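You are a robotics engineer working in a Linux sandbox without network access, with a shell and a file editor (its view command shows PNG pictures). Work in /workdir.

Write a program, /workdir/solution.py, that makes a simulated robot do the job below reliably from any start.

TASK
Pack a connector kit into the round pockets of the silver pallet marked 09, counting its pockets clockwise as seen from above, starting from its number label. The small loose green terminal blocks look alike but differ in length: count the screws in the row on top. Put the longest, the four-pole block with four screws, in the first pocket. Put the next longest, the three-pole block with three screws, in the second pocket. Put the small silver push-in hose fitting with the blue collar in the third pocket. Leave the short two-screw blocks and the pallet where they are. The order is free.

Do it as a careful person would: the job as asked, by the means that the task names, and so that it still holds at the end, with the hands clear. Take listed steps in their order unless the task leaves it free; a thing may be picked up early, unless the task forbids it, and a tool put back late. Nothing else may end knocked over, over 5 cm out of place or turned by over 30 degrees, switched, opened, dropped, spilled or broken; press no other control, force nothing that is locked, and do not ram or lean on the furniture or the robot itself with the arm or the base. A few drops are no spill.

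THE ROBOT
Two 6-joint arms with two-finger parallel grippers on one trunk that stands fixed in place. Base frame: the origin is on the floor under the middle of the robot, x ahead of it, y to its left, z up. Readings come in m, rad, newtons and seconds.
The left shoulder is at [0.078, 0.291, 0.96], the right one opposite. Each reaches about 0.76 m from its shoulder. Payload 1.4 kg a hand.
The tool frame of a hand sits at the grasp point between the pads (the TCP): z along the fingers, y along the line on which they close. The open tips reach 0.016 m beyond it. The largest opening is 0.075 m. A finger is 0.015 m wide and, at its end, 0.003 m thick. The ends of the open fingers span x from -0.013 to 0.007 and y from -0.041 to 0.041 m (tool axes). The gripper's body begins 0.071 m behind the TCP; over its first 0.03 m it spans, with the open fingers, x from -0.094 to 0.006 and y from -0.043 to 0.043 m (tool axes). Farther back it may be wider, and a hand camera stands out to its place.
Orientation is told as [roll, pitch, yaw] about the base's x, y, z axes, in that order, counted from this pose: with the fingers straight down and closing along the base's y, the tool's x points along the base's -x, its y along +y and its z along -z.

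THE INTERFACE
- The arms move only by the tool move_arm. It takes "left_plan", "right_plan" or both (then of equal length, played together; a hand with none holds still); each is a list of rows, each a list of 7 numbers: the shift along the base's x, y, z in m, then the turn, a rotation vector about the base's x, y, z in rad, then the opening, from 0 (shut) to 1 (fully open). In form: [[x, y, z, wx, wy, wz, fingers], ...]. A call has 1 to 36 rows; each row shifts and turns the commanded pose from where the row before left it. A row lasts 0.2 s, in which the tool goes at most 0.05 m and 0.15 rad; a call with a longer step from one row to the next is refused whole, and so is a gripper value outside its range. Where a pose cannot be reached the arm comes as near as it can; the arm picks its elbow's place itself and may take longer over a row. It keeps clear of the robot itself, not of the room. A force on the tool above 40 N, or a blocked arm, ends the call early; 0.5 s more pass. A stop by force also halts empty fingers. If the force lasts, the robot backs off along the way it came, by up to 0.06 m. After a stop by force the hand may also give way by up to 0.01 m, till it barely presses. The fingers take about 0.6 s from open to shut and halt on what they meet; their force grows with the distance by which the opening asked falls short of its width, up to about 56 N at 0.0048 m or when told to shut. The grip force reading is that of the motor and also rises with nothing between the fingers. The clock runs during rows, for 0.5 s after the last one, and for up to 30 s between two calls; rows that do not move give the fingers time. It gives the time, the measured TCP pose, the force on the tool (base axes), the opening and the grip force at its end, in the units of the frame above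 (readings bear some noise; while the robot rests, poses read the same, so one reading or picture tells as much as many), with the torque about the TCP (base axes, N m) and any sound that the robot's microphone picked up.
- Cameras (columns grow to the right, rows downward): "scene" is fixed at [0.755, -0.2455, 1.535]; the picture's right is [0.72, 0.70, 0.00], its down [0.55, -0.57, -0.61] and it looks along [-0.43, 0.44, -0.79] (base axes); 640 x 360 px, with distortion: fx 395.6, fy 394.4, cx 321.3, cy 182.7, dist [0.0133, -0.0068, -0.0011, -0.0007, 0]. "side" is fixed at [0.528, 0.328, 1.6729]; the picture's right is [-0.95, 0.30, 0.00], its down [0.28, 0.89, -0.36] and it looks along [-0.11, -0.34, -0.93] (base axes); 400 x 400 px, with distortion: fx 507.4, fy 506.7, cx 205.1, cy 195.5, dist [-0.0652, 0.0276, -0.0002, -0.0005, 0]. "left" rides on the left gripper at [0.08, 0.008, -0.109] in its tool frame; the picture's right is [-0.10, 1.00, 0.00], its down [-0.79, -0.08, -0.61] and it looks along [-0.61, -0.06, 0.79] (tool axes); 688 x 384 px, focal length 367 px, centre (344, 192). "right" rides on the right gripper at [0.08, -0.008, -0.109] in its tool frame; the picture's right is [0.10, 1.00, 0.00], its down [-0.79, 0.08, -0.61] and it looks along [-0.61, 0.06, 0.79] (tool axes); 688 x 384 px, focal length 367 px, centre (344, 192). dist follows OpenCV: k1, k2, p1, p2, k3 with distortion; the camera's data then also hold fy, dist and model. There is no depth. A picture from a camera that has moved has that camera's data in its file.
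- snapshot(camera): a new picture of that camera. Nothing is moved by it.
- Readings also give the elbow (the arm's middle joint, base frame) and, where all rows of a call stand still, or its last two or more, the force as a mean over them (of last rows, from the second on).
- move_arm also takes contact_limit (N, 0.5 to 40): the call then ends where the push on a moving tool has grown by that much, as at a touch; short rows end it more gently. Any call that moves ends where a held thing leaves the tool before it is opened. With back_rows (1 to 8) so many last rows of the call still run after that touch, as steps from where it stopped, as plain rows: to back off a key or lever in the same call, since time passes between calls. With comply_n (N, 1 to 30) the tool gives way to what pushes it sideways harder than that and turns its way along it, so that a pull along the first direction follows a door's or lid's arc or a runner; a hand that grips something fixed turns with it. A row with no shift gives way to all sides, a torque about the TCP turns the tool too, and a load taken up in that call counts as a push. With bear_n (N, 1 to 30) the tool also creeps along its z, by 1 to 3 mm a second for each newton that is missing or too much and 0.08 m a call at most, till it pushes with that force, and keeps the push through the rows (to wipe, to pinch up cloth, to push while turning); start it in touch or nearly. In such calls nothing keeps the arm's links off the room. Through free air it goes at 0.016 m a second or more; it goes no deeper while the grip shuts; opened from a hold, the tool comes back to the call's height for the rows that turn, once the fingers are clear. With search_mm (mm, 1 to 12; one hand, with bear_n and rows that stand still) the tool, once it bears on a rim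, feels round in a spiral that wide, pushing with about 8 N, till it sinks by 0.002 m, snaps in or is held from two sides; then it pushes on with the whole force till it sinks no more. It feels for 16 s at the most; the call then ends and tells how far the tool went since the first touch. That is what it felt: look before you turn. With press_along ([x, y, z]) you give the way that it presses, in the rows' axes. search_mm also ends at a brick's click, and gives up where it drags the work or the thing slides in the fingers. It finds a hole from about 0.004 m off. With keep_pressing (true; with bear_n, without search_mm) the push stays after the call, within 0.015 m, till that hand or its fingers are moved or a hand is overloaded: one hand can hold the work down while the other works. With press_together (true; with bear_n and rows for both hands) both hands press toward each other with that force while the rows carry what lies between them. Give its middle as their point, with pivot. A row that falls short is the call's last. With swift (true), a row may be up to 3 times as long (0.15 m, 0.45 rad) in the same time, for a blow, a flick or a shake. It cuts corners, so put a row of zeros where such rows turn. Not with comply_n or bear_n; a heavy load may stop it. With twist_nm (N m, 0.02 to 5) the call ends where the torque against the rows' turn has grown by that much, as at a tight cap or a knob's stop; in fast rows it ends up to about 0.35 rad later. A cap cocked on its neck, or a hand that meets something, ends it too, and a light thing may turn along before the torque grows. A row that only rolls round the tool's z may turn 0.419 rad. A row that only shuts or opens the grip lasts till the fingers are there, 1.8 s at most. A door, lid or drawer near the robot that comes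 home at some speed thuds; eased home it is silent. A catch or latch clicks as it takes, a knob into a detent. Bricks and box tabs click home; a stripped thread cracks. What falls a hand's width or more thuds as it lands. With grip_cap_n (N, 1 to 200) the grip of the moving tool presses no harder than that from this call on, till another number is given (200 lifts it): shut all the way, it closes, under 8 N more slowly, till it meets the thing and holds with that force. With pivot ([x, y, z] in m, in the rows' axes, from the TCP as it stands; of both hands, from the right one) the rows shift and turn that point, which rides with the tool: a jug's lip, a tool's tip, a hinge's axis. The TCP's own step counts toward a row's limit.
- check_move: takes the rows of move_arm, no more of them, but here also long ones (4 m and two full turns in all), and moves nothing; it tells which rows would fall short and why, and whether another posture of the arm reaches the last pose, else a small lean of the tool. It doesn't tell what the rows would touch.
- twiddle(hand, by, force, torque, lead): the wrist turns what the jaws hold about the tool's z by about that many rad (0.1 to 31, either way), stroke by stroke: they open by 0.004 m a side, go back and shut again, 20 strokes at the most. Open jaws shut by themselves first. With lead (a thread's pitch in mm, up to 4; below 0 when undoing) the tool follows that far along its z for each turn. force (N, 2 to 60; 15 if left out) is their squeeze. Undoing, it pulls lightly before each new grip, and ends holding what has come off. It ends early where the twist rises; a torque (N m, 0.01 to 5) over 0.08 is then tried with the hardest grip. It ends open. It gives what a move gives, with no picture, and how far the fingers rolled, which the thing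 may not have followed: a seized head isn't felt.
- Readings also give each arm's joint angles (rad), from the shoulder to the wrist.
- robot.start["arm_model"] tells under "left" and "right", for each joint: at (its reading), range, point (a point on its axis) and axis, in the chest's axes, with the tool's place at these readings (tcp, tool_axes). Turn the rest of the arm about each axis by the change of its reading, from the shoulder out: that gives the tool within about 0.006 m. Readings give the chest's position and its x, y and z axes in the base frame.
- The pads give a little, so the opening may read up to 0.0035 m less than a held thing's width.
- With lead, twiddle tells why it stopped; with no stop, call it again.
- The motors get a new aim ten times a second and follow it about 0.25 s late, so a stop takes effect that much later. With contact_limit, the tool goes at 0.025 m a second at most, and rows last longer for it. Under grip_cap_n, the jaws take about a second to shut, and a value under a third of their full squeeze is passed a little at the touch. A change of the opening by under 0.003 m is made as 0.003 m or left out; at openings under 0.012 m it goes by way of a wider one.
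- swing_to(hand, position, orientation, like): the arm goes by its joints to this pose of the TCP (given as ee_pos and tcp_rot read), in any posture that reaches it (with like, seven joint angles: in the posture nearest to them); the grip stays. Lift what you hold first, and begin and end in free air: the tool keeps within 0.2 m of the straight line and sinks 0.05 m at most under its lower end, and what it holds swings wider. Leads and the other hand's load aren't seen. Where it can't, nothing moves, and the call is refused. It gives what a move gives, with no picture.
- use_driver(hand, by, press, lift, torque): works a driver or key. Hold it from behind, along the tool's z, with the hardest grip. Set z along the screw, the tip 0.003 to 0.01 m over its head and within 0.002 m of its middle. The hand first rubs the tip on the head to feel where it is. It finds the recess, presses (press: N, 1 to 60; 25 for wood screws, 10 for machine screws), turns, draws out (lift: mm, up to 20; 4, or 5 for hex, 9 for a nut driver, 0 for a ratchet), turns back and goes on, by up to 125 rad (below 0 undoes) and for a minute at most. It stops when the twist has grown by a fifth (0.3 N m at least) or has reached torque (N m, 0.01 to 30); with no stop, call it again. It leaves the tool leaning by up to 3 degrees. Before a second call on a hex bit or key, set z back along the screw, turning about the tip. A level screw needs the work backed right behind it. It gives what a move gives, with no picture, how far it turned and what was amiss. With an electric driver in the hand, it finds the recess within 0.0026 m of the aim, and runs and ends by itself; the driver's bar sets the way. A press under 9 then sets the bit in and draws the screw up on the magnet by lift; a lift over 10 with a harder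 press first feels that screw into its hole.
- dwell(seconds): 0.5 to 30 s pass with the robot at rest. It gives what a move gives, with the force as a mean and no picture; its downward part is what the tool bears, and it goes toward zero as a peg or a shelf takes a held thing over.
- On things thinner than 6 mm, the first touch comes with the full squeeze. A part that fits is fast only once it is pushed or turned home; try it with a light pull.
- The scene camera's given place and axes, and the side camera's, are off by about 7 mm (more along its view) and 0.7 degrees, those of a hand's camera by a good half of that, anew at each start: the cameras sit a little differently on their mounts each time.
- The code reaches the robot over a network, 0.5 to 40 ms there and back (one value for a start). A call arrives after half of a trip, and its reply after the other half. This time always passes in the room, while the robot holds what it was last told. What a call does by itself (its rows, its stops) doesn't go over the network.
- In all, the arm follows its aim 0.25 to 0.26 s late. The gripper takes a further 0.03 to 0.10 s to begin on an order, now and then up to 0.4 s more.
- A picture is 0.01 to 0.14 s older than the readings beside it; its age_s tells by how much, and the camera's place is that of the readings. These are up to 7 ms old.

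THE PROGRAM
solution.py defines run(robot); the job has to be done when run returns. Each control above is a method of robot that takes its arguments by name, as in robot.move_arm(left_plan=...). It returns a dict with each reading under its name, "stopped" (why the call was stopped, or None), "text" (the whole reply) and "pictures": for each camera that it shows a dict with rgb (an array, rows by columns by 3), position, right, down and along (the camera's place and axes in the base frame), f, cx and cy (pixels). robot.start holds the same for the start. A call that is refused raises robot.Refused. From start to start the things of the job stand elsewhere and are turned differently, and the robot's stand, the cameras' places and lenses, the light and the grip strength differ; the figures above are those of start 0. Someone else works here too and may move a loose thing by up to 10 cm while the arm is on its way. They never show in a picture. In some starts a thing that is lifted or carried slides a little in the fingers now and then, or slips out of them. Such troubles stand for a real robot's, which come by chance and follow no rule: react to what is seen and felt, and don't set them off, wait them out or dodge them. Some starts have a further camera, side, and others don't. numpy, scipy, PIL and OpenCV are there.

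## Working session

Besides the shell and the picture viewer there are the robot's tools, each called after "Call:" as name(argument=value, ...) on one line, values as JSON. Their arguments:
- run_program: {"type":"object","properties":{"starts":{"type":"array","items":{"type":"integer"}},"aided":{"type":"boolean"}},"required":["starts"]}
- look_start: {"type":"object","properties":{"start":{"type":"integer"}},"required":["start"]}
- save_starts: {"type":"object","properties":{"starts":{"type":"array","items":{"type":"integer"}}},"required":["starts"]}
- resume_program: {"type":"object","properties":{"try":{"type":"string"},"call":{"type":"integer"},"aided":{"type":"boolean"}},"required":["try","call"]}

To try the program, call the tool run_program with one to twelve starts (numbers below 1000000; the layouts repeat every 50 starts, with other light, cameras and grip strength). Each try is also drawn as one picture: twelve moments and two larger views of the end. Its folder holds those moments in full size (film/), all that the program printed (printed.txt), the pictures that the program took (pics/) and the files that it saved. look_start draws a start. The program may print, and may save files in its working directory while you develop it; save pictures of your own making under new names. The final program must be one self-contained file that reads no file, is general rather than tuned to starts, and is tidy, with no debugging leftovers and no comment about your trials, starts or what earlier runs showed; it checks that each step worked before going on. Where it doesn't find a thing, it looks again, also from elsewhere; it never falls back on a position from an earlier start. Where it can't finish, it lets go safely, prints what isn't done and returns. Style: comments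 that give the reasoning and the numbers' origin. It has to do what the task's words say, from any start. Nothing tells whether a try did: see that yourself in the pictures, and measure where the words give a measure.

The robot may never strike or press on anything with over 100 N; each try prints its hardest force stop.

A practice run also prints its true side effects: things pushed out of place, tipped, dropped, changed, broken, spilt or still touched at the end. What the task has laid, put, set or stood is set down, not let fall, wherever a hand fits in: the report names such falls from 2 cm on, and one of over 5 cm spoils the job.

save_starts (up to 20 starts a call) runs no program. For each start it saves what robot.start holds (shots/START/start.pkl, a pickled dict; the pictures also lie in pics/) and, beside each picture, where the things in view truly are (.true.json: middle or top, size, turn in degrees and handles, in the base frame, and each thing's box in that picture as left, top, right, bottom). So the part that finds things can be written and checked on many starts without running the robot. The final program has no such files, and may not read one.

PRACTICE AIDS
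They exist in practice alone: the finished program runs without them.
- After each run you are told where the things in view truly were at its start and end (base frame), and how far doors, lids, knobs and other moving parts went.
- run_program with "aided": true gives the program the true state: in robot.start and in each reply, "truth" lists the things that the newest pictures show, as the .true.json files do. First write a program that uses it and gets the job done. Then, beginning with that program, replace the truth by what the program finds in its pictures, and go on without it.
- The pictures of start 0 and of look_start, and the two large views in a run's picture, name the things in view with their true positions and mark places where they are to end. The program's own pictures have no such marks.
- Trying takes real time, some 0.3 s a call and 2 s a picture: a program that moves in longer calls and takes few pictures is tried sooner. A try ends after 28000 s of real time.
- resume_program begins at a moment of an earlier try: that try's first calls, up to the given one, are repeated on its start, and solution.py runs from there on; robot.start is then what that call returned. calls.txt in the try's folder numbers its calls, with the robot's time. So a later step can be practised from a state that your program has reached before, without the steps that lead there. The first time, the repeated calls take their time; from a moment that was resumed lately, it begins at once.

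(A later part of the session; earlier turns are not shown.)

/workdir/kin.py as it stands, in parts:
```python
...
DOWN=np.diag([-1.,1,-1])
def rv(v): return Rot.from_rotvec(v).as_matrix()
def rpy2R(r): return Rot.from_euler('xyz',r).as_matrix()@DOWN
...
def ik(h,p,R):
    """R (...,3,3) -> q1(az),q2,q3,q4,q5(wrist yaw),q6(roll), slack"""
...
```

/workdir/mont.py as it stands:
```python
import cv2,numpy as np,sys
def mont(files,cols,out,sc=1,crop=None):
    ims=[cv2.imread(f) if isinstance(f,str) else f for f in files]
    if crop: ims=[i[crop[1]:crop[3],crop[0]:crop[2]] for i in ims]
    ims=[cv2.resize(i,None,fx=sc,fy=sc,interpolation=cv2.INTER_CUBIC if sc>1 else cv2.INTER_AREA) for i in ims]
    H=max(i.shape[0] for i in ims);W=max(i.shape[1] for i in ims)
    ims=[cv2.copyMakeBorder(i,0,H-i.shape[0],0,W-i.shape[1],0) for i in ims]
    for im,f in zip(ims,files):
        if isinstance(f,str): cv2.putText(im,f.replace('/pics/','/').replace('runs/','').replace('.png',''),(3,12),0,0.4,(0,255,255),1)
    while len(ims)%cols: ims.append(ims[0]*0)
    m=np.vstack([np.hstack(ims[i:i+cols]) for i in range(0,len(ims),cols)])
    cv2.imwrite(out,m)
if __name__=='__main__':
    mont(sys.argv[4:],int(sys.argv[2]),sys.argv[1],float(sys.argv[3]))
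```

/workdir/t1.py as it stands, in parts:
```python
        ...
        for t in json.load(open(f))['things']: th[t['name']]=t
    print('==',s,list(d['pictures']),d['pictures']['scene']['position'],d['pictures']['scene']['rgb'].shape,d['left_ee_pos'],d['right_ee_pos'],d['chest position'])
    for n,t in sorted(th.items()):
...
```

View /workdir/v/a.png

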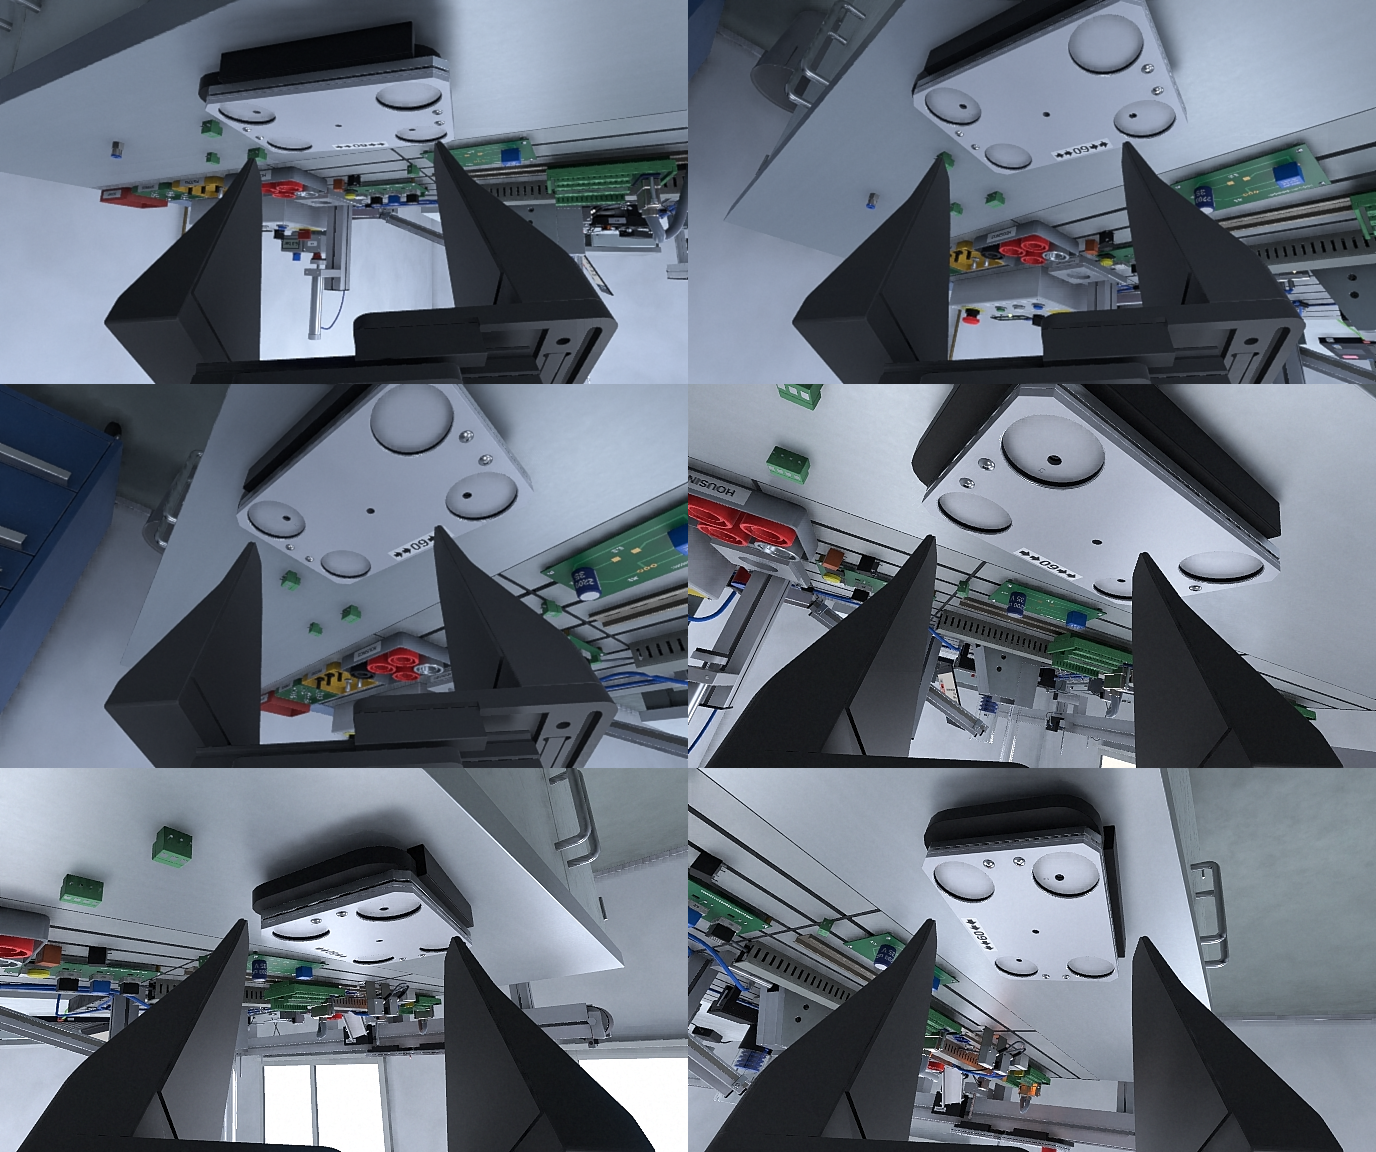

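```bash
cd /workdir; cat > vis0.py <<'E'
import numpy as np, cv2
from kin import *
from scipy.ndimage import map_coordinates
from scipy.optimize import least_squares
def camof(p):
    R=Rot.from_matrix(np.stack([p['right'],p['down'],p['along']],1)).as_matrix()
    return np.array(p['position']),R
def proj(X,c,R,f=367.2):
    Y=(X-c)@R
    return Y[...,:2]/Y[...,2:]*f+[343.5,191.5]
def samp(I,uv): return map_coordinates(I,[uv[...,1],uv[...,0]],order=1,mode='nearest')
PK=np.array([[.035,-.0595],[-.035,-.0595],[-.035,.0595],[.035,.0595]])
a=np.arange(40)*2*np.pi/40
N=np.tile(np.c_[np.cos(a),np.sin(a),0*a],(4,1))
RIM=np.c_[np.repeat(PK,40,0),np.zeros(160)]+.021*N
TAN=np.cross([0,0,1],N)
def pmodel(X,T,c,R,f=367.2):
    u=proj(X,c,R,f);t=proj(X+1e-4*T,c,R,f)-u;t/=np.linalg.norm(t,axis=1)[:,None]
    return u,np.c_[-t[:,1],t[:,0]]
def fmask(rgb):
    g=cv2.GaussianBlur(rgb.astype(np.float32).mean(2),(0,0),1.5)
    return g
def fit(rgb,c,R,bad,f=367.2):
    """c,R camera in pallet frame"""
    g=np.log(rgb.astype(np.float32).mean(2)+8)
    G=cv2.GaussianBlur(g,(0,0),1.6);gx=cv2.Sobel(G,-1,1,0)/8;gy=cv2.Sobel(G,-1,0,1)/8
    m=np.hypot(gx,gy)+.02;gx=gx/m*~bad;gy=gy/m*~bad
    P=200
    gx=np.pad(gx,P);gy=np.pad(gy,P)
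    cand=[]
    for dz in (-.02,-.01,0,.01,.02):
     for dd in (-.06,0,.06):
      for roll in (-.08,-.04,0,.04,.08):
        c1=c*(1+dd)+[0,0,dz];R1=R@rv([0,0,roll])
        u,n=pmodel(RIM,TAN,c1,R1,f)
        S=np.zeros((161,161),np.float32)
        for (x,y),k in zip(np.round(u).astype(int)[::2],n[::2]):
            if -110<x<688+110 and -110<y<384+110:
                S+=gx[y+P-80:y+P+81,x+P-80:x+P+81]*k[0]+gy[y+P-80:y+P+81,x+P-80:x+P+81]*k[1]
        j,i=np.unravel_index(S.argmax(),S.shape)
        cand.append((S.max(),c1,R1,u+[i-80,j-80]))
    cand.sort(key=lambda x:-x[0])
    G=cv2.GaussianBlur(g,(0,0),.7)
    best=None
    for s,c1,R1,u in cand[:4]:
        def pose(x): return c1+x[:3],rv(x[3:])@R1
        x=least_squares(lambda x:(proj(RIM,*pose(x),f)-u).ravel(),np.zeros(6)).x
        for rad in (6,5,4,3,2,2):
            u,n=pmodel(RIM,TAN,*pose(x),f)
            t=np.arange(-rad-.5,rad+.51,.25)
            pr=samp(G,u[:,None]+t[None,:,None]*n[:,None]); d=pr[:,4:]-pr[:,:-4];tt=t[2:-2]
            k=(np.minimum(d,.1)+.1*d).argmax(1) if rad>3 else d.argmax(1)
            w=np.clip(d.max(1)/.05,0,1)*(samp(bad.astype(np.float32),u)<.01)*(u[:,0]>3)*(u[:,0]<684)*(u[:,1]>3)*(u[:,1]<380)
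            tg=u+tt[k][:,None]*n
            r=least_squares(lambda x:w*np.sum((proj(RIM,*pose(x),f)-tg)*n,1),x,loss='cauchy',f_scale=rad/4);x=r.x
        sc=np.sum(w*(abs(r.fun)<.6))
        if best is None or sc>best[0]: best=(sc,*pose(x),np.sqrt(np.mean(np.minimum(r.fun[w>.5]**2,1))),(tg,n,w))
    return best
def rect(rgb,c,R,z=0,s=.0002,ext=(.075,.105)):
    X,Y=np.meshgrid(np.arange(-ext[0],ext[0],s),np.arange(ext[1],-ext[1],-s))
    u=proj(np.dstack([X,Y,X*0+z]),c,R).astype(np.float32)
    return cv2.remap(rgb,u[...,0],u[...,1],cv2.INTER_CUBIC)
E
cat > t7.py <<'E'
from vis0 import *
import pickle,sys
from mont import *
np.set_printoptions(precision=1,suppress=True,linewidth=170)
run=sys.argv[1]
D=pickle.load(open(f'runs/{run}/log.pkl','rb'))
T=D['truth']['conveyor pallet'];RP=rv([0,0,np.radians(T['yaw'])])
P=(np.array(D['truth']['front right pocket of pallet nine']['top'])+D['truth']['rear left pocket of pallet nine']['top'])/2+[0,0,.004]
out=[]
for h in ('left','right'):
    L=[e for e in D['log'] if 'pics' in e and e['h']==h]
    mx=np.percentile([cv2.GaussianBlur(e['pics'][h]['rgb'].mean(2),(0,0),1) for e in L],85,axis=0)
    bad=mx<85; bad[:135]=0; bad=cv2.dilate(bad.astype(np.uint8),np.ones((7,7)))>0
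    for i,e in enumerate(L):
        p=e['pics'][h];c,R=camof(p)
        sc,c1,R1,rms,obs=fit(p['rgb'],RP.T@(c-P),RP.T@R,bad)
        ct,Rt=RP@c1+P,RP@R1
        pe=np.array(e['r'][h+'_ee_pos']);Re=rpy2R(e['r'][h+'_tcp_rot'])
        dR=Rt@R.T; tcp=ct+dR@(pe-c)
        q=ik(h,pe,Re)[0]
        out.append(dict(h=h,sc=sc,c1=c1,R1=R1,rms=rms,obs=obs,e=e,P=P,RP=RP,ct=ct,Rt=Rt,q=q))
        if i<14: print(h[0],i,'%3d %.2f'%(sc,rms),'cam',(ct-c)*1e3,'tcp',(tcp-pe)*1e3,'rot',np.degrees(Rot.from_matrix(dR).as_rotvec()),'tool',Re.T@np.degrees(Rot.from_matrix(dR).as_rotvec()),'q',np.degrees(q).astype(int))
pickle.dump(out,open(f'fit_{run}.pkl','wb'))
E
(python3 t7.py 004_start9 > o1.txt & python3 t7.py 004_start22 > o2.txt; wait); cat o1.txt o2.txt
python3 -c "
from vis0 import *
import pickle
np.set_printoptions(precision=4,suppress=True)
for s in range(6):
  d=pickle.load(open(f'shots/{s}/start.pkl','rb'))
  for h in ('left','right'):
    c,R=camof(d['pictures'][h]);Re=rpy2R(d[h+'_tcp_rot']);print(s,h,Re.T@(c-d[h+'_ee_pos']),Re.T@R[:,2],Re.T@R[:,0])
"
```

```text
l 0  90 0.58 cam [-11.6   0.8   2.5] tcp [-10.5   4.1  -1.1] rot [0.  1.8 1.6] tool [-0.6  1.5 -1.8] q [-13  -7 139   6 -12   6]
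l 1 120 0.50 cam [-8.5  3.1  7. ] tcp [-8.   6.3  3.3] rot [0.8 1.7 1.6] tool [-0.4  1.6 -1.9] q [-12  17  99  43 -18  22]
l 2 103 0.55 cam [-7.2  5.4  8.5] tcp [-6.   8.9  4.7] rot [1.3 1.6 1.9] tool [-0.2  1.7 -2.2] q [-15  26  88  51 -18  35]
l 3 140 0.43 cam [-8.5  4.5  5.8] tcp [-7.4  8.   2.8] rot [0.8 1.3 1.9] tool [-0.1  1.7 -1.7] q [-22   1 113  41  -3  29]
l 4 132 0.30 cam [-0.3 -6.1  6.7] tcp [-3.4 -2.6  6.1] rot [0.8 1.  1.6] tool [-1.3  0.4 -1.5] q [-23  48  48  82   2 -57]
l 5 126 0.37 cam [-5.  -2.3  6.9] tcp [-6.4  2.6  4.9] rot [0.9 1.  2. ] tool [-1.1  1.4 -1.6] q [-28  35  72  64   9 -18]
l 6 121 0.40 cam [-5.7 -3.9  7.2] tcp [-7.3  0.6  5. ] rot [1.  1.1 1.7] tool [-1.1  1.5 -1.3] q [-28  34  72  64   9 -17]
l 7 117 0.34 cam [-5.6 -4.5  7.1] tcp [-7.1  0.2  5. ] rot [1.  1.1 1.7] tool [-1.1  1.4 -1.4] q [-28  33  75  62   9 -17]
l 8 134 0.34 cam [-5.3 -2.4  7.2] tcp [-6.5  2.5  5.2] rot [0.9 1.  1.9] tool [-1.1  1.3 -1.6] q [-28  33  72  64   9 -17]
l 9 134 0.34 cam [-4.6 -1.9  7.6] tcp [-6.   2.7  5.5] rot [0.8 1.1 1.9] tool [-1.   1.5 -1.5] q [-29  34  71  64   9 -18]
l 10 131 0.36 cam [-5.5 -2.1  7.4] tcp [-6.7  2.5  5.4] rot [0.9 1.  1.9] tool [-1.1  1.3 -1.6] q [-29  34  72  63   9 -18]
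l 11 106 0.42 cam [-4.7 -2.3  6.9] tcp [-6.1  2.5  4.9] rot [0.9 1.1 1.9] tool [-1.1  1.4 -1.6] q [-29  34  75  62   9 -18]
l 12  70 0.71 cam [-7.6 -0.8  2.3] tcp [-8.3  3.2  0.4] rot [0.5 0.8 1.6] tool [-1.3  1.  -0.9] q [-34  23 105  23  25 -27]
l 13 102 0.54 cam [-8.6  5.7  5.3] tcp [-7.1  7.5  2.4] rot [0.6 2.1 1.5] tool [ 0.4  1.3 -2.2] q [ -1  20  99  45 -31  55]
r 0  74 0.63 cam [  2.9  -6.6 -14.6] tcp [ -0.   -8.8 -18.6] rot [-2.5  3.9 -0.3] tool [-3.3  2.1  2.5] q [ 33  61  35  68  28 -56]
r 1 126 0.46 cam [ 11.2  -6.6 -10.9] tcp [  7.9  -9.8 -18.1] rot [-2.5  3.2 -0.3] tool [-1.7  3.6  0.8] q [ 41  32  76  45   5 -24]
r 2  81 0.61 cam [11.2 -6.3 -9.7] tcp [  9.   -7.3 -19.2] rot [-2.3  3.6  0.2] tool [-0.4  4.2  0.8] q [ 37  15 117   4   8   0]
r 3 106 0.53 cam [ 13.   -8.3 -10.6] tcp [ 10.  -11.4 -18.6] rot [-2.6  3.  -0.2] tool [-1.2  3.8  0.3] q [ 44  28  84  37   0 -15]
r 4  74 0.68 cam [ 16.  -14.  -11.5] tcp [ 14.  -16.8 -18.7] rot [-2.8  2.5 -0.1] tool [ 1.4  3.2 -1.3] q [ 51  46  64  40 -23  25]
r 5 124 0.43 cam [10.4 -5.8 -9.4] tcp [  6.4  -9.9 -17.1] rot [-2.8  2.9 -0.1] tool [-0.   4.   0.2] q [41 46 46 67  1 -2]
r 6 130 0.40 cam [  9.8  -5.8 -10.1] tcp [  6.   -9.9 -17.6] rot [-2.7  2.9 -0.2] tool [0.  4.  0.3] q [41 46 43 70  2 -2]
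r 7 139 0.38 cam [10.6 -6.1 -9.7] tcp [  6.6 -10.1 -17.3] rot [-2.7  3.  -0.2] tool [-0.1  4.   0.3] q [41 47 40 72  2 -2]
r 8 138 0.38 cam [11.6 -8.1 -9.6] tcp [  7.9 -12.3 -17.3] rot [-2.7  3.  -0.4] tool [-0.1  4.   0.5] q [42 49 37 73  1 -1]
r 9 123 0.40 cam [ 11.5  -7.9 -10.7] tcp [  7.6 -12.3 -18.3] rot [-2.7  3.  -0.4] tool [-0.1  4.1  0.5] q [42 49 41 71  1 -1]
r 10 121 0.44 cam [ 11.7  -8.2 -10.6] tcp [  7.8 -12.6 -18.2] rot [-2.7  3.  -0.3] tool [-0.   4.   0.5] q [43 45 49 66  1 -1]
r 11 130 0.41 cam [ 10.4  -6.2 -10. ] tcp [  6.5 -10.1 -17.5] rot [-2.7  2.9 -0.1] tool [-0.   3.9  0.2] q [42 45 48 66  1 -1]
r 12  80 0.61 cam [  7.9  -3.  -12.7] tcp [  4.6  -5.  -17.9] rot [-2.2  3.5  0.1] tool [-2.9  2.5  1.6] q [ 35  33  81  38  21 -46]
r 13  81 0.62 cam [ 14.6 -10.6 -10.2] tcp [ 11.3 -13.9 -19. ] rot [-2.7  3.2 -0.2] tool [ 0.9  4.1 -0.3] q [45 53 52 47 -8 16]
l 0  80 0.67 cam [-4.6 -2.1  0.6] tcp [-3.7 -1.6  3.6] rot [-0.3 -1.3  0.3] tool [-0.4 -1.3  0.1] q [-16   2 130   4 -11   4]
l 1  98 0.55 cam [-4.  -3.   0.8] tcp [-2.3 -2.5  2.4] rot [-0.1 -1.1  0.3] tool [-0.7 -0.9  0.1] q [-15  27  84  48 -17  20]
l 2  95 0.56 cam [-3.8 -1.   0.8] tcp [-1.4 -0.4  1.7] rot [-0.  -1.   0.7] tool [-1.  -0.7 -0.3] q [-17  37  70  58 -17  34]
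l 3 127 0.43 cam [-4.8 -1.9 -0.7] tcp [-2.4 -1.6  1.5] rot [-0.4 -1.2  0.6] tool [-0.9 -0.9 -0.4] q [-24  12 102  41  -3  29]
l 4 135 0.37 cam [-2.5 -4.  -2.3] tcp [-0.4 -3.2  0. ] rot [-0.2 -1.3  0.6] tool [-0.2 -1.2 -0.7] q [-29  46  51  72   9 -17]
l 5  93 0.59 cam [ 0.3 -3.5 -1.2] tcp [ 0.9 -2.6  0.9] rot [-0.3 -1.1  0.6] tool [ 0.3 -0.9 -0.9] q [-36  45  63  57  28 -54]
l 6  84 0.62 cam [-1.1 -4.2 -3. ] tcp [-0.3 -3.1 -0.2] rot [ 0.1 -1.3  0.5] tool [ 0.1 -1.2 -0.8] q [-36  44  68  55  28 -54]
l 7  82 0.61 cam [-1.1 -4.3 -3.2] tcp [-0.3 -3.1 -0.3] rot [ 0.1 -1.4  0.6] tool [ 0.  -1.3 -0.8] q [-36  43  69  54  28 -54]
l 8  87 0.59 cam [-0.8 -4.  -3.1] tcp [ 0.2 -3.  -0. ] rot [-0.  -1.5  0.5] tool [ 0.2 -1.3 -0.8] q [-37  43  69  54  28 -55]
l 9  92 0.59 cam [-0.7 -4.1 -3.2] tcp [ 0.2 -2.9 -0.2] rot [ 0.1 -1.5  0.5] tool [ 0.1 -1.3 -0.8] q [-37  43  67  55  28 -55]
l 10  86 0.62 cam [-0.9 -4.  -3.1] tcp [ 0.1 -2.9 -0.1] rot [ 0.  -1.5  0.5] tool [ 0.1 -1.3 -0.8] q [-38  46  63  57  28 -56]
l 11  96 0.59 cam [-1.2 -4.6 -0.9] tcp [-0.5 -4.   1.2] rot [-0.3 -1.2  0.5] tool [ 0.4 -0.9 -0.8] q [-37  48  60  57  28 -56]
l 12 114 0.53 cam [-3.6 -0.4  0.6] tcp [-2.5 -0.4  1.8] rot [-0.2 -0.9  0.2] tool [-0.7 -0.6  0.3] q [ -5  29  85  48 -31  52]
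l 13  90 0.56 cam [-3.2 -2.  -0.6] tcp [-1.  -1.8  1.2] rot [-0.3 -1.1  0.5] tool [-0.6 -1.  -0.4] q [-25  43  62  58   0  16]
r 0 139 0.37 cam [-1.1 -7.8  2.6] tcp [ 0.2 -6.8  5.2] rot [ 0.7 -1.3  0.1] tool [ 0.3 -1.3 -0.5] q [ 31  50  39  71  13 -12]
r 1 100 0.57 cam [-5.5 -6.5  3.1] tcp [-5.3 -4.8  5.3] rot [ 0.6 -0.8  0.5] tool [-0.4 -1.1 -0.3] q [ 44  42  68  39 -13  12]
r 2 113 0.51 cam [-4.1 -6.6  2.2] tcp [-3.2 -5.1  4.9] rot [ 0.7 -1.1  0.4] tool [-0.3 -1.3 -0.4] q [36 53 45 58  4  8]
r 3 106 0.41 cam [ 1.3 -4.8  3.8] tcp [ 2.6 -3.6  5.6] rot [ 0.9 -1.   0.1] tool [ 1.  -0.9 -0.3] q [ 39  54  35  72   9 -49]
r 4  88 0.60 cam [-2.1 -7.2  3.1] tcp [-2.3 -6.5  5.6] rot [ 0.5 -1.2  0.4] tool [ 0.3 -1.1 -0.8] q [ 31  27  99  12  16 -21]
r 5 105 0.54 cam [-2.1 -7.7  2.8] tcp [-1.2 -6.4  5.7] rot [ 0.9 -1.1  0.2] tool [ 0.1 -1.4 -0.3] q [38 45 60 49  3 -7]
r 6  99 0.56 cam [-1.6 -8.1  2.3] tcp [-0.9 -6.7  5.2] rot [ 0.9 -1.1  0.3] tool [ 0.  -1.4 -0.4] q [38 44 61 48  3 -6]
r 7 104 0.55 cam [-3.4 -5.9  2.4] tcp [-2.8 -4.4  5.3] rot [ 0.9 -1.1  0.4] tool [ 0.  -1.4 -0.5] q [38 45 58 49  3 -7]
r 8 112 0.51 cam [-3.5 -5.3  2.4] tcp [-2.8 -4.   5.3] rot [ 0.8 -1.2  0.4] tool [ 0.1 -1.4 -0.5] q [38 47 54 52  3 -7]
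r 9  93 0.57 cam [-3.7 -5.7  1.8] tcp [-2.9 -4.3  4.6] rot [ 0.7 -1.2  0.4] tool [ 0.2 -1.4 -0.5] q [37 46 57 51  3 -7]
r 10  95 0.52 cam [-3.4 -5.7  2.3] tcp [-2.7 -4.4  5. ] rot [ 0.7 -1.2  0.4] tool [ 0.2 -1.3 -0.5] q [37 45 60 50  3 -8]
r 11  92 0.54 cam [-1.5 -7.9  1.9] tcp [-0.8 -6.5  4.7] rot [ 0.9 -1.1  0.3] tool [ 0.  -1.4 -0.4] q [38 44 62 49  3 -7]
r 12 106 0.50 cam [-8.6 -2.9  1.7] tcp [-8.2 -1.9  3. ] rot [ 0.5 -0.6  0.3] tool [-0.6 -0.6  0.1] q [ 55  45  58  57 -30  51]
r 13  99 0.55 cam [-9.7 -1.9  2.3] tcp [-9.6 -1.5  2.7] rot [ 0.3 -0.2  0.1] tool [-0.3 -0.1  0.2] q [ 59  39  78  42 -39  64]
0 left [ 0.0798  0.0074 -0.11  ] [-0.6077 -0.0608  0.7918] [-0.0978  0.9952  0.0014]
0 right [ 0.0796 -0.0084 -0.1101] [-0.6076  0.0579  0.7921] [0.0956 0.9954 0.0006]
1 left [ 0.0807  0.0083 -0.1099] [-0.6103 -0.0609  0.7899] [-0.0974  0.9952  0.0015]
1 right [ 0.0809 -0.0071 -0.1101] [-0.6098  0.0586  0.7904] [0.0966 0.9953 0.0007]
2 left [ 0.0808  0.0086 -0.1102] [-0.6093 -0.0608  0.7906] [-0.0984  0.9952  0.0007]
2 right [ 0.0813 -0.0074 -0.1102] [-0.6103  0.0602  0.7899] [ 0.098   0.9952 -0.0001]
3 left [ 0.0804  0.0085 -0.1099] [-0.6085 -0.061   0.7912] [-0.0971  0.9953  0.002 ]
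3 right [ 0.0803 -0.0071 -0.11  ] [-0.6095  0.0593  0.7906] [0.0987 0.9951 0.0014]
4 left [ 0.0805  0.0082 -0.1099] [-0.6093 -0.0572  0.7909] [-0.0948  0.9955 -0.001 ]
4 right [ 0.0807 -0.0075 -0.1104] [-0.6082  0.0615  0.7914] [ 0.0993  0.9951 -0.0011]
5 left [ 0.0796  0.0077 -0.1103] [-0.6101 -0.0596  0.7901] [-0.0958  0.9954  0.0011]
5 right [ 0.0793 -0.0084 -0.1106] [-0.6095  0.0604  0.7905] [0.0996 0.995  0.0008]
```

```bash
cd /workdir; cat >> kin.py <<'E'
def Ry(a): c,s=np.cos(a),np.sin(a); return np.array([[c,0,s],[0,1,0],[-s,0,c]])
def Rz(a): c,s=np.cos(a),np.sin(a); return np.array([[c,-s,0],[s,c,0],[0,0,1]])
def Rx(a): c,s=np.cos(a),np.sin(a); return np.array([[1,0,0],[0,c,-s],[0,s,c]])
def fk(h,q,full=False):
    b=np.array([.06,.3 if h=='left' else -.3,.96])
    A=Rz(q[0]);p1=b+A@[.02,0,0]
    p2=p1+A@Ry(q[1])@[0,0,.264]
    p3=p2+A@Ry(q[1]+q[2])@[-.06,0,.245]
    B=A@Ry(q[1]+q[2]+q[3]);W=p3+B@[0,0,.074]
    C=B@Rx(-q[4]);R=C@Rz(q[5]);p=W+R@[.044,0,.1663]
    if full: return p,R,np.array([b,p1,p2,p3,W,W]),np.array([A[:,2],A[:,1],A[:,1],A[:,1],-B[:,0],C[:,2]])
    return p,R
def grav(h,q):
    p,R,P,A=fk(h,q,True)
    ms=[(1.2,(P[1]+P[2])/2,1),(1.0,(P[2]+P[3])/2,2),(.45,(P[3]+P[4])/2,3),(.4,P[4],4),(.6,P[4]+R@[0,0,.07],5)]
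    return np.array([sum(m*A[j]@np.cross(c-P[j],[0,0,-9.81]) for m,c,k in ms if k>=j) for j in range(6)])
E
cat > t8.py <<'E'
from vis0 import *
import pickle,sys
np.set_printoptions(precision=1,suppress=True,linewidth=170)
q=np.array([.3,.5,1,.8,.3,.4]);print(ik('left',*fk('left',q))[0]-q)
for run in ('004_start9','004_start22'):
  out=pickle.load(open(f'fit_{run}.pkl','rb'))
  for h in ('left','right'):
    O=[o for o in out if o['h']==h]
    prev=O[0]['q']
    for o in O:
        e=o['e'];c,R=camof(e['pics'][h]);pe=np.array(e['r'][h+'_ee_pos']);Re=rpy2R(e['r'][h+'_tcp_rot'])
        o['mc']=Re.T@(c-pe);o['mR']=Re.T@R;o['g']=grav(h,o['q']);o['dq']=np.tanh((o['q']-prev)/.005);prev=o['q']
        o['lag']=ik(h,*e['cmd'])[0]-o['q']
    O=[o for o in O if o['sc']>85]
    mc=np.mean([o['mc'] for o in O],0);mR=Rot.from_matrix([o['mR'] for o in O]).mean().as_matrix()
    for mode in ('off','off+sag','off+sag+back','off+sag+back+f','off+sag+back+f+gain'):
        def model(x,o):
            q=o['q']+x[:6]
            if 'sag' in mode: q=q+x[18:24]*o['g']
            if 'back' in mode: q=q+x[24:30]*o['dq']
            if 'gain' in mode: q=q+x[31:37]*(o['q']-[0,.7,1.2,.8,0,0])
            p,R=fk(h,q);c=p+R@(mc+x[6:9]);Rc=R@rv(x[9:12])@mR
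            RP=rv([0,0,x[15]])@o['RP']
            return RP.T@(c-o['P']-[x[12],x[13],0]),RP.T@Rc
        def res(x):
            r=[]
            for o in O:
                tg,n,w=o['obs']
                r.append(w*np.sum((proj(RIM,*model(x,o),367.2*(1+x[30]*('+f' in mode)))-tg)*n,1))
            sg=np.r_[[.05]*6,[.005]*3,[.02]*3,[.001]*3,[.01]*3,[.02]*6,[.01]*6,.03,[.03]*6]
            return np.r_[np.concatenate(r),x/sg]
        r=least_squares(res,np.zeros(37),loss='soft_l1');x=r.x
        print(run,h,mode,'med %.2f rms %.2f'%(np.median(abs(r.fun[abs(r.fun)>0])),r.fun.std()),'off',x[:6]*1e3,'mount',x[6:9]*1e3,x[9:12]*1e3)
        if 'sag' in mode: print('      sag',x[18:24]*1e3,'back',x[24:30]*1e3,'f',x[30].round(4),'gain',x[31:37]*1e3)
E
python3 t8.py
```

```text
[-0. -0.  0. -0.  0. -0.]
004_start9 left off med 0.76 rms 1.11 off [  4.1  -7.    7.7  16.7   5.4 -17.1] mount [ 5.  -1.  -6.5] [-2.4  8.7 -0.2]
004_start9 left off+sag med 0.68 rms 1.01 off [  2.5 -16.3  31.1   9.6   5.4 -13.6] mount [  4.3  -0.9 -10. ] [-2.4 13.6  0.2]
      sag [ -0.    1.1  -2.7  -0.3 -28.    0. ] back [0. 0. 0. 0. 0. 0.] f 0.0 gain [0. 0. 0. 0. 0. 0.]
004_start9 left off+sag+back med 0.48 rms 0.64 off [  2.7  -4.2  -0.8  12.3   7.2 -19. ] mount [ 4.1 -1.1 -9.8] [-3.5 12.9 -0.3]
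      sag [ -0.    0.7   0.9   3.8 -26.3  -0. ] back [-2.7 -0.3  0.3 -0.4 -1.3 -0.9] f 0.0 gain [0. 0. 0. 0. 0. 0.]
004_start9 left off+sag+back+f med 0.48 rms 0.64 off [  2.7  -4.2  -0.9  12.3   7.2 -19. ] mount [ 4.2 -1.1 -9.8] [-3.6 12.9 -0.3]
      sag [  0.    0.7   0.9   3.8 -26.2   0. ] back [-2.7 -0.3  0.3 -0.4 -1.3 -0.9] f 0.0002 gain [0. 0. 0. 0. 0. 0.]
004_start9 left off+sag+back+f+gain med 0.46 rms 0.61 off [  1.9  42.7 -31.6  15.1   7.1 -17.8] mount [  4.   -1.1 -10.5] [-4.  12.6 -0.2]
      sag [ -0.   -3.9   7.6 -13.5 125.1   0. ] back [-2.5 -0.3  0.2 -0.4 -1.  -0.7] f -0.0005 gain [ -3.   21.1  -7.2 -13.   59.7  -2. ]
004_start9 right off med 0.86 rms 1.21 off [-15.    8.2  -3.3  61.1  12.9  30.3] mount [-0.2  1.3 12.4] [16.6  6.   1.8]
004_start9 right off+sag med 0.85 rms 1.21 off [-13.2  21.3 -39.   70.2  10.3  27.3] mount [-0.   0.7 10.7] [14.6  6.3  2.5]
      sag [ -0.   -0.8   6.3 -22.1 -16.8   0. ] back [0. 0. 0. 0. 0. 0.] f 0.0 gain [0. 0. 0. 0. 0. 0.]
004_start9 right off+sag+back med 0.54 rms 0.77 off [-18.3  14.5   1.1  54.4  11.6   6.8] mount [-3.  -1.  10.6] [7.9 8.1 3.3]
      sag [ 0.  -0.1 -0.9  3.2 -1.4  0. ] back [-2.6 -0.2  0.7  0.5 -1.1 -1.3] f 0.0 gain [0. 0. 0. 0. 0. 0.]
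004_start9 right off+sag+back+f med 0.53 rms 0.77 off [-17.7  11.7   2.7  55.6  11.5   7.2] mount [-1.4 -1.2  9.8] [7.7 7.7 3.7]
      sag [-0.  -0.  -1.2  5.2  6.8 -0. ] back [-2.6 -0.2  0.7  0.5 -1.1 -1.3] f 0.0103 gain [0. 0. 0. 0. 0. 0.]
004_start9 right off+sag+back+f+gain med 0.50 rms 0.66 off [-15.1 174.3 -72.3  63.1  13.1   9.7] mount [-1.8 -1.3  7. ] [10.1 14.   4.3]
      sag [ -0.  -14.2   9.4 -13.7  31.9  -0. ] back [-2.6 -0.4  0.6  0.8 -1.3 -0.7] f 0.0141 gain [-9.1 86.9 16.1 10.8 13.9 -8.6]
004_start22 left off med 0.68 rms 0.99 off [ -0.8  -3.    1.7 -13.1   1.8  -4.5] mount [ 1.7 -0.6  0.2] [ 0.5 -6.2  0.6]
004_start22 left off+sag med 0.66 rms 0.94 off [ -2.1 -14.5  21.5 -25.4   2.7  -5.4] mount [ 1.  -0.5 -3.3] [0.9 1.  0.3]
      sag [ -0.    0.8  -0.7  -9.5 -30.9   0. ] back [0. 0. 0. 0. 0. 0.] f 0.0 gain [0. 0. 0. 0. 0. 0.]
004_start22 left off+sag+back med 0.46 rms 0.62 off [  0.4  11.2  -6.8 -22.9   2.7  -3.7] mount [-0.2 -1.3 -3.8] [-1.2 -1.   1.8]
      sag [  0.   -0.3   1.3  -7.5 -28.5  -0. ] back [-2.6 -0.   0.   0.1 -0.3  0.4] f 0.0 gain [0. 0. 0. 0. 0. 0.]
004_start22 left off+sag+back+f med 0.46 rms 0.62 off [  0.6  10.6  -7.6 -22.7   2.5  -3.8] mount [ 0.1 -1.3 -4.3] [-1.6 -0.7  2. ]
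      sag [ -0.   -0.3   1.5  -7.7 -26.8  -0. ] back [-2.6 -0.   0.   0.1 -0.3  0.4] f 0.0034 gain [0. 0. 0. 0. 0. 0.]
004_start22 left off+sag+back+f+gain med 0.44 rms 0.62 off [  0.9 -14.2  15.  -13.5   2.8  -4.1] mount [ 1.3 -0.9 -0.9] [-0.7 -7.7  1.3]
      sag [  0.    0.5   0.2  -8.3 258.5  -0. ] back [-2.6 -0.1  0.   0.  -0.1  1.1] f 0.0028 gain [  9.5  -3.1  -6.2  -7.8 100.3   4.5]
004_start22 right off med 0.70 rms 1.06 off [ -4.2  -7.4   9.2 -23.1   9.5  -6. ] mount [ 2.4 -1.4 -4.3] [ 8.5 -1.1  1.5]
004_start22 right off+sag med 0.62 rms 0.99 off [ -2.3 -49.3  82.2 -32.2  10.7  -9.8] mount [ 3.4 -1.4 -4.6] [ 8.1 -2.1  0.7]
      sag [-0.   2.4 -9.2  8.4  2.7  0. ] back [0. 0. 0. 0. 0. 0.] f 0.0 gain [0. 0. 0. 0. 0. 0.]
004_start22 right off+sag+back med 0.48 rms 0.60 off [ -5.1   3.6  -2.7 -21.3   9.2  -9.8] mount [ 1.3 -2.1 -6.9] [ 9.2 -5.2  2.2]
      sag [-0.   0.4 -0.9  9.9  6.8  0. ] back [-2.7 -0.6 -0.5 -0.6 -1.8 -1.5] f 0.0 gain [0. 0. 0. 0. 0. 0.]
004_start22 right off+sag+back+f med 0.48 rms 0.60 off [ -5.5   5.9  -3.8 -21.5   9.3  -9.9] mount [ 2.  -2.2 -9. ] [ 9.2 -3.1  2.2]
      sag [-0.   0.3 -0.9  9.3  4.1 -0. ] back [-2.7 -0.6 -0.5 -0.6 -1.8 -1.5] f 0.0087 gain [0. 0. 0. 0. 0. 0.]
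004_start22 right off+sag+back+f+gain med 0.46 rms 0.57 off [ -5.8 -18.4  47.8 -21.8   9.4 -10.9] mount [ 3.2 -2.1 -5.8] [  9.2 -12.9   1.8]
      sag [ 0.   0.4 -4.9 10.8 29.6 -0. ] back [-2.8 -0.7 -0.4 -0.3 -1.8 -1.2] f 0.0059 gain [  7.1 -10.2 -17.7 -13.6  -2.4   5.2]
```

```bash
cd /workdir; cat kin.py > solution.py; cat >> solution.py <<'E'
import pickle,time
np.set_printoptions(precision=1,suppress=True,linewidth=170)
def O(y,t,r=0): return Rot.from_euler('ZYX',[y,-t,r],degrees=True).as_matrix()@DOWN
def run(robot):
    st=robot.start; log=[]
    cmd={h:(np.array(st[h+'_ee_pos']),rpy2R(st[h+'_tcp_rot'])) for h in ('left','right')}
    def go(h,p,R,g=1,hold=2,n=None,tag='',**k):
        p=np.array(p)
        p0,R0=cmd[h]; w=Rot.from_matrix(R@R0.T).as_rotvec(); d=p-p0
        n=n or int(max(np.linalg.norm(d)/.03,np.linalg.norm(w)/.1))+1
        r=robot.move_arm(**{h+'_plan':[list(d/n)+list(w/n)+[g]]*n+[[0]*6+[g]]*hold},**k)
        cmd[h]=(p,R)
        if 'reach' in r['text'] or r['stopped']: print(r['text'])
        log.append(dict(h=h,cmd=(p,R),r=r))
        print(tag,h[0],'d',d*1e3,'err',(np.array(r[h+'_ee_pos'])-p)*1e3,'rot',np.degrees(Rot.from_matrix(rpy2R(r[h+'_tcp_rot'])@R.T).as_rotvec()),r[h+'_force'],r['t'])
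        return r
    def snap(c):
        r=robot.snapshot(camera=c); log[-1].setdefault('pics',{}).update(r['pictures'])
    go('right',[.36,-.17,1.0],O(0,10))
    go('right',[.38,-.10,.95],O(90,45))
    go('left',[.38,.05,.97],O(0,10)); snap('right');snap('left')
    go('left',[.38,.05,.97],O(0,10),0); snap('right');snap('left')
    go('left',[.38,.03,.97],O(-90,0),0); snap('right')
    go('left',[.38,.03,.97],O(-90,0),.4); snap('right');snap('left')
    go('left',[.38,.03,.97],O(-90,0),1); snap('right')
    go('left',[.38,.05,1.0],O(45,0),1); snap('right')
    go('left',[.3,.3,1.0],O(0,10),1)
    go('right',[.42,-.2,.92],O(20,25))
    for P,R in (([.55,-.2,.89],O(10,25)),([.66,-.1,.89],O(10,48))):
        P=np.array(P)
        go('right',P,R,hold=0,tag='big')
        for i in range(3): go('right',P,R,hold=0,tag='hold')
        P=P-[0,0,.03]
        go('right',P,R,hold=0,tag='down')
        for i in range(3): go('right',P,R,hold=0,tag='hold')
        go('right',P,R,hold=10,tag='hold10')
        r=robot.dwell(seconds=3);print('dwell',(np.array(r['right_ee_pos'])-P)*1e3)
        for d in ([0,0,-.003],[0,0,-.003],[0,0,-.001],[0,0,-.001],[0,0,.002],[0,0,.002],[0,0,.002],[0,0,.002],[.002,0,0],[.002,0,0],[-.002,0,0],[-.002,0,0],[0,.002,0],[0,.002,0],[0,-.002,0],[0,-.002,0],[0,-.002,0]):
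            P=P+d; go('right',P,R,hold=2,tag='small')
        P=P-[0,0,.02]
        go('right',P,R,hold=4,n=8,tag='slowdown')
        go('right',P,R,hold=4,tag='hold')
        go('right',P,R,0,hold=0,tag='shut')
        go('right',P,R,1,hold=0,tag='open')
    pickle.dump(dict(log=log),open('log.pkl','wb'))
E
```

```text
(no output)
```

Call:
run_program(starts=[9])

```text
start 9: the program ran to its end; ended at 102 s after 81 calls; force stops 0; side effects: none; picture: runs/005_start9/film.png
truly, at the start (base frame, m): four-pole terminal block middle [0.586, -0.06, 0.787], turned -90.0 degrees; front right pocket of pallet nine top [0.506, 0.058, 0.811], turned -11.0 degrees; three-pole terminal block middle [0.496, -0.04, 0.787], turned -90.0 degrees; front left pocket of pallet nine top [0.437, 0.072, 0.811], turned -11.0 degrees; push-in fitting middle [0.495, -0.21, 0.79], turned -130.0 degrees; rear left pocket of pallet nine top [0.46, 0.188, 0.811], turned -11.0 degrees; conveyor pallet middle [0.484, 0.115, 0.797], turned -11.0 degrees; two-pole terminal block middle [0.576, -0.13, 0.787], turned -90.0 degrees; capacitor middle [0.692, 0.152, 0.796], turned -87.0 degrees; cylinder housing middle [0.692, -0.135, 0.796], turned -53.0 degrees; cylinder housing middle [0.692, -0.182, 0.796], turned -16.0 degrees; cylinder housing middle [0.692, -0.088, 0.796], turned -90.0 degrees; relay middle [0.692, 0.227, 0.791], turned -87.0 degrees
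truly, at the end (base frame, m): four-pole terminal block middle [0.586, -0.06, 0.787], turned -90.0 degrees; front right pocket of pallet nine top [0.506, 0.058, 0.811], turned -11.0 degrees; three-pole terminal block middle [0.496, -0.04, 0.787], turned -90.0 degrees; front left pocket of pallet nine top [0.437, 0.072, 0.811], turned -11.0 degrees; push-in fitting middle [0.495, -0.21, 0.79], turned -130.0 degrees; rear left pocket of pallet nine top [0.46, 0.188, 0.811], turned -11.0 degrees; conveyor pallet middle [0.484, 0.115, 0.797], turned -11.0 degrees; cylinder housing middle [0.692, -0.088, 0.796], turned -90.0 degrees; cylinder housing middle [0.692, -0.135, 0.796], turned -53.0 degrees; parts tray middle [0.715, -0.135, 0.791], turned -90.0 degrees; cylinder housing middle [0.738, -0.088, 0.796], turned 21.0 degrees; cylinder housing middle [0.692, -0.182, 0.796], turned -16.0 degrees; cylinder housing middle [0.738, -0.135, 0.796], turned 58.0 degrees; two-pole terminal block middle [0.576, -0.13, 0.787], turned -90.0 degrees; plug-in relay middle [0.771, -0.044, 0.789], turned -105.0 degrees; plug-in relay middle [0.752, -0.006, 0.789], turned -70.0 degrees
[ 2.4 -2.1  7.1] rot [ 0.3 -0.5  0.2] [-5.1, -3.0, -1.0] 65.2
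hold r d [0. 0. 0.] err [ 2.4 -2.1  7.1] rot [ 0.3 -0.5  0.2] [-5.9, -2.9, -0.7] 65.9
hold r d [0. 0. 0.] err [ 2.4 -2.   7.1] rot [ 0.3 -0.5  0.2] [-6.5, -2.3, -0.1] 66.7
down r d [  0.   0. -30.] err [ 3.4 -1.  12.6] rot [ 0.4 -0.8  0.2] [0.6, -0.7, 2.0] 67.6
hold r d [0. 0. 0.] err [ 3.4 -1.  12.6] rot [ 0.4 -0.8  0.3] [0.1, -0.7, 1.5] 68.3
hold r d [0. 0. 0.] err [ 3.3 -1.  12.5] rot [ 0.4 -0.8  0.3] [0.7, 0.0, 2.3] 69.1
hold r d [0. 0. 0.] err [ 3.3 -1.  12.4] rot [ 0.4 -0.8  0.3] [-0.2, -0.6, 1.2] 69.8
hold10 r d [0. 0. 0.] err [ 3.1 -0.9 12.1] rot [ 0.4 -0.6  0.3] [0.5, 0.5, 1.5] 72.5
dwell [ 2.7 -0.9 11.6]
small r d [ 0.  0. -3.] err [ 2.7 -0.9 11.8] rot [ 0.3 -0.7  0.2] [-0.1, -0.6, 1.1] 77.2
small r d [ 0.  0. -3.] err [ 2.2 -0.8 11. ] rot [ 0.3 -0.5  0.2] [-0.4, -0.3, 1.0] 78.3
small r d [ 0.  0. -1.] err [ 2.  -0.7 10.3] rot [ 0.3 -0.5  0.2] [1.8, -0.2, 2.1] 79.4
small r d [ 0.  0. -1.] err [ 1.7 -1.   9.3] rot [ 0.3 -0.5  0.2] [0.9, -1.2, 1.5] 80.6
small r d [0. 0. 2.] err [ 1.5 -0.8  7.3] rot [ 0.3 -0.5  0.2] [-2.9, -1.0, 0.6] 81.7
small r d [0. 0. 2.] err [ 1.4 -0.8  5.4] rot [ 0.3 -0.5  0.2] [-4.1, -1.6, -0.1] 82.8
small r d [0. 0. 2.] err [ 0.6 -1.   3.2] rot [ 0.2 -0.3  0.3] [-2.3, -0.4, 0.1] 84.0
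small r d [0. 0. 2.] err [ 0.2 -1.4  0.7] rot [ 0.2 -0.2  0.3] [-2.0, -0.8, -0.7] 85.1
small r d [2. 0. 0.] err [ 0.2 -0.5  7. ] rot [ 0.3 -0.5  0.2] [-5.2, -1.9, -1.0] 86.2
small r d [2. 0. 0.] err [ 1.1 -0.1  7.3] rot [ 0.3 -0.7  0.2] [-7.5, -3.9, 0.0] 87.3
small r d [-2.  0.  0.] err [3.1 0.6 7.2] rot [ 0.3 -0.7  0.2] [0.7, -0.4, 0.2] 88.5
small r d [-2.  0.  0.] err [-0.3 -0.7 -3. ] rot [-0.1  0.6  0.2] [3.6, 1.7, -0.4] 89.6
small r d [0. 2. 0.] err [-0.5 -2.3 -3.1] rot [-0.1  0.6  0.2] [3.3, 0.8, -0.3] 90.8
small r d [0. 2. 0.] err [-1.4 -1.7 -3.2] rot [-0.1  0.6  0.2] [0.0, -1.0, -0.5] 91.9
small r d [ 0. -2.  0.] err [-0.3  0.  -2.7] rot [-0.1  0.4  0.1] [4.9, 1.9, 0.3] 93.0
small r d [ 0. -2.  0.] err [-1.3  0.  -5.3] rot [-0.1  0.6  0.1] [5.9, 1.8, -0.7] 94.1
small r d [ 0. -2.  0.] err [-1.   0.8 -5.2] rot [-0.1  0.6 -0. ] [3.6, 1.4, -0.3] 95.3
slowdown r d [  0.   0. -20.] err [1.7 1.  7.9] rot [ 0.3 -0.5 -0.1] [0.3, 0.8, 1.5] 98.2
hold r d [0. 0. 0.] err [1.7 0.9 7.8] rot [ 0.3 -0.5 -0.1] [0.2, -0.2, 1.3] 99.7
shut r d [0. 0. 0.] err [1.9 0.5 7.7] rot [ 0.3 -0.5 -0.1] [-0.9, 0.1, 1.2] 100.9
open r d [0. 0. 0.] err [1.8 0.3 7.5] rot [ 0.3 -0.5 -0.1] [-2.4, -0.8, 0.8] 102.0
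```

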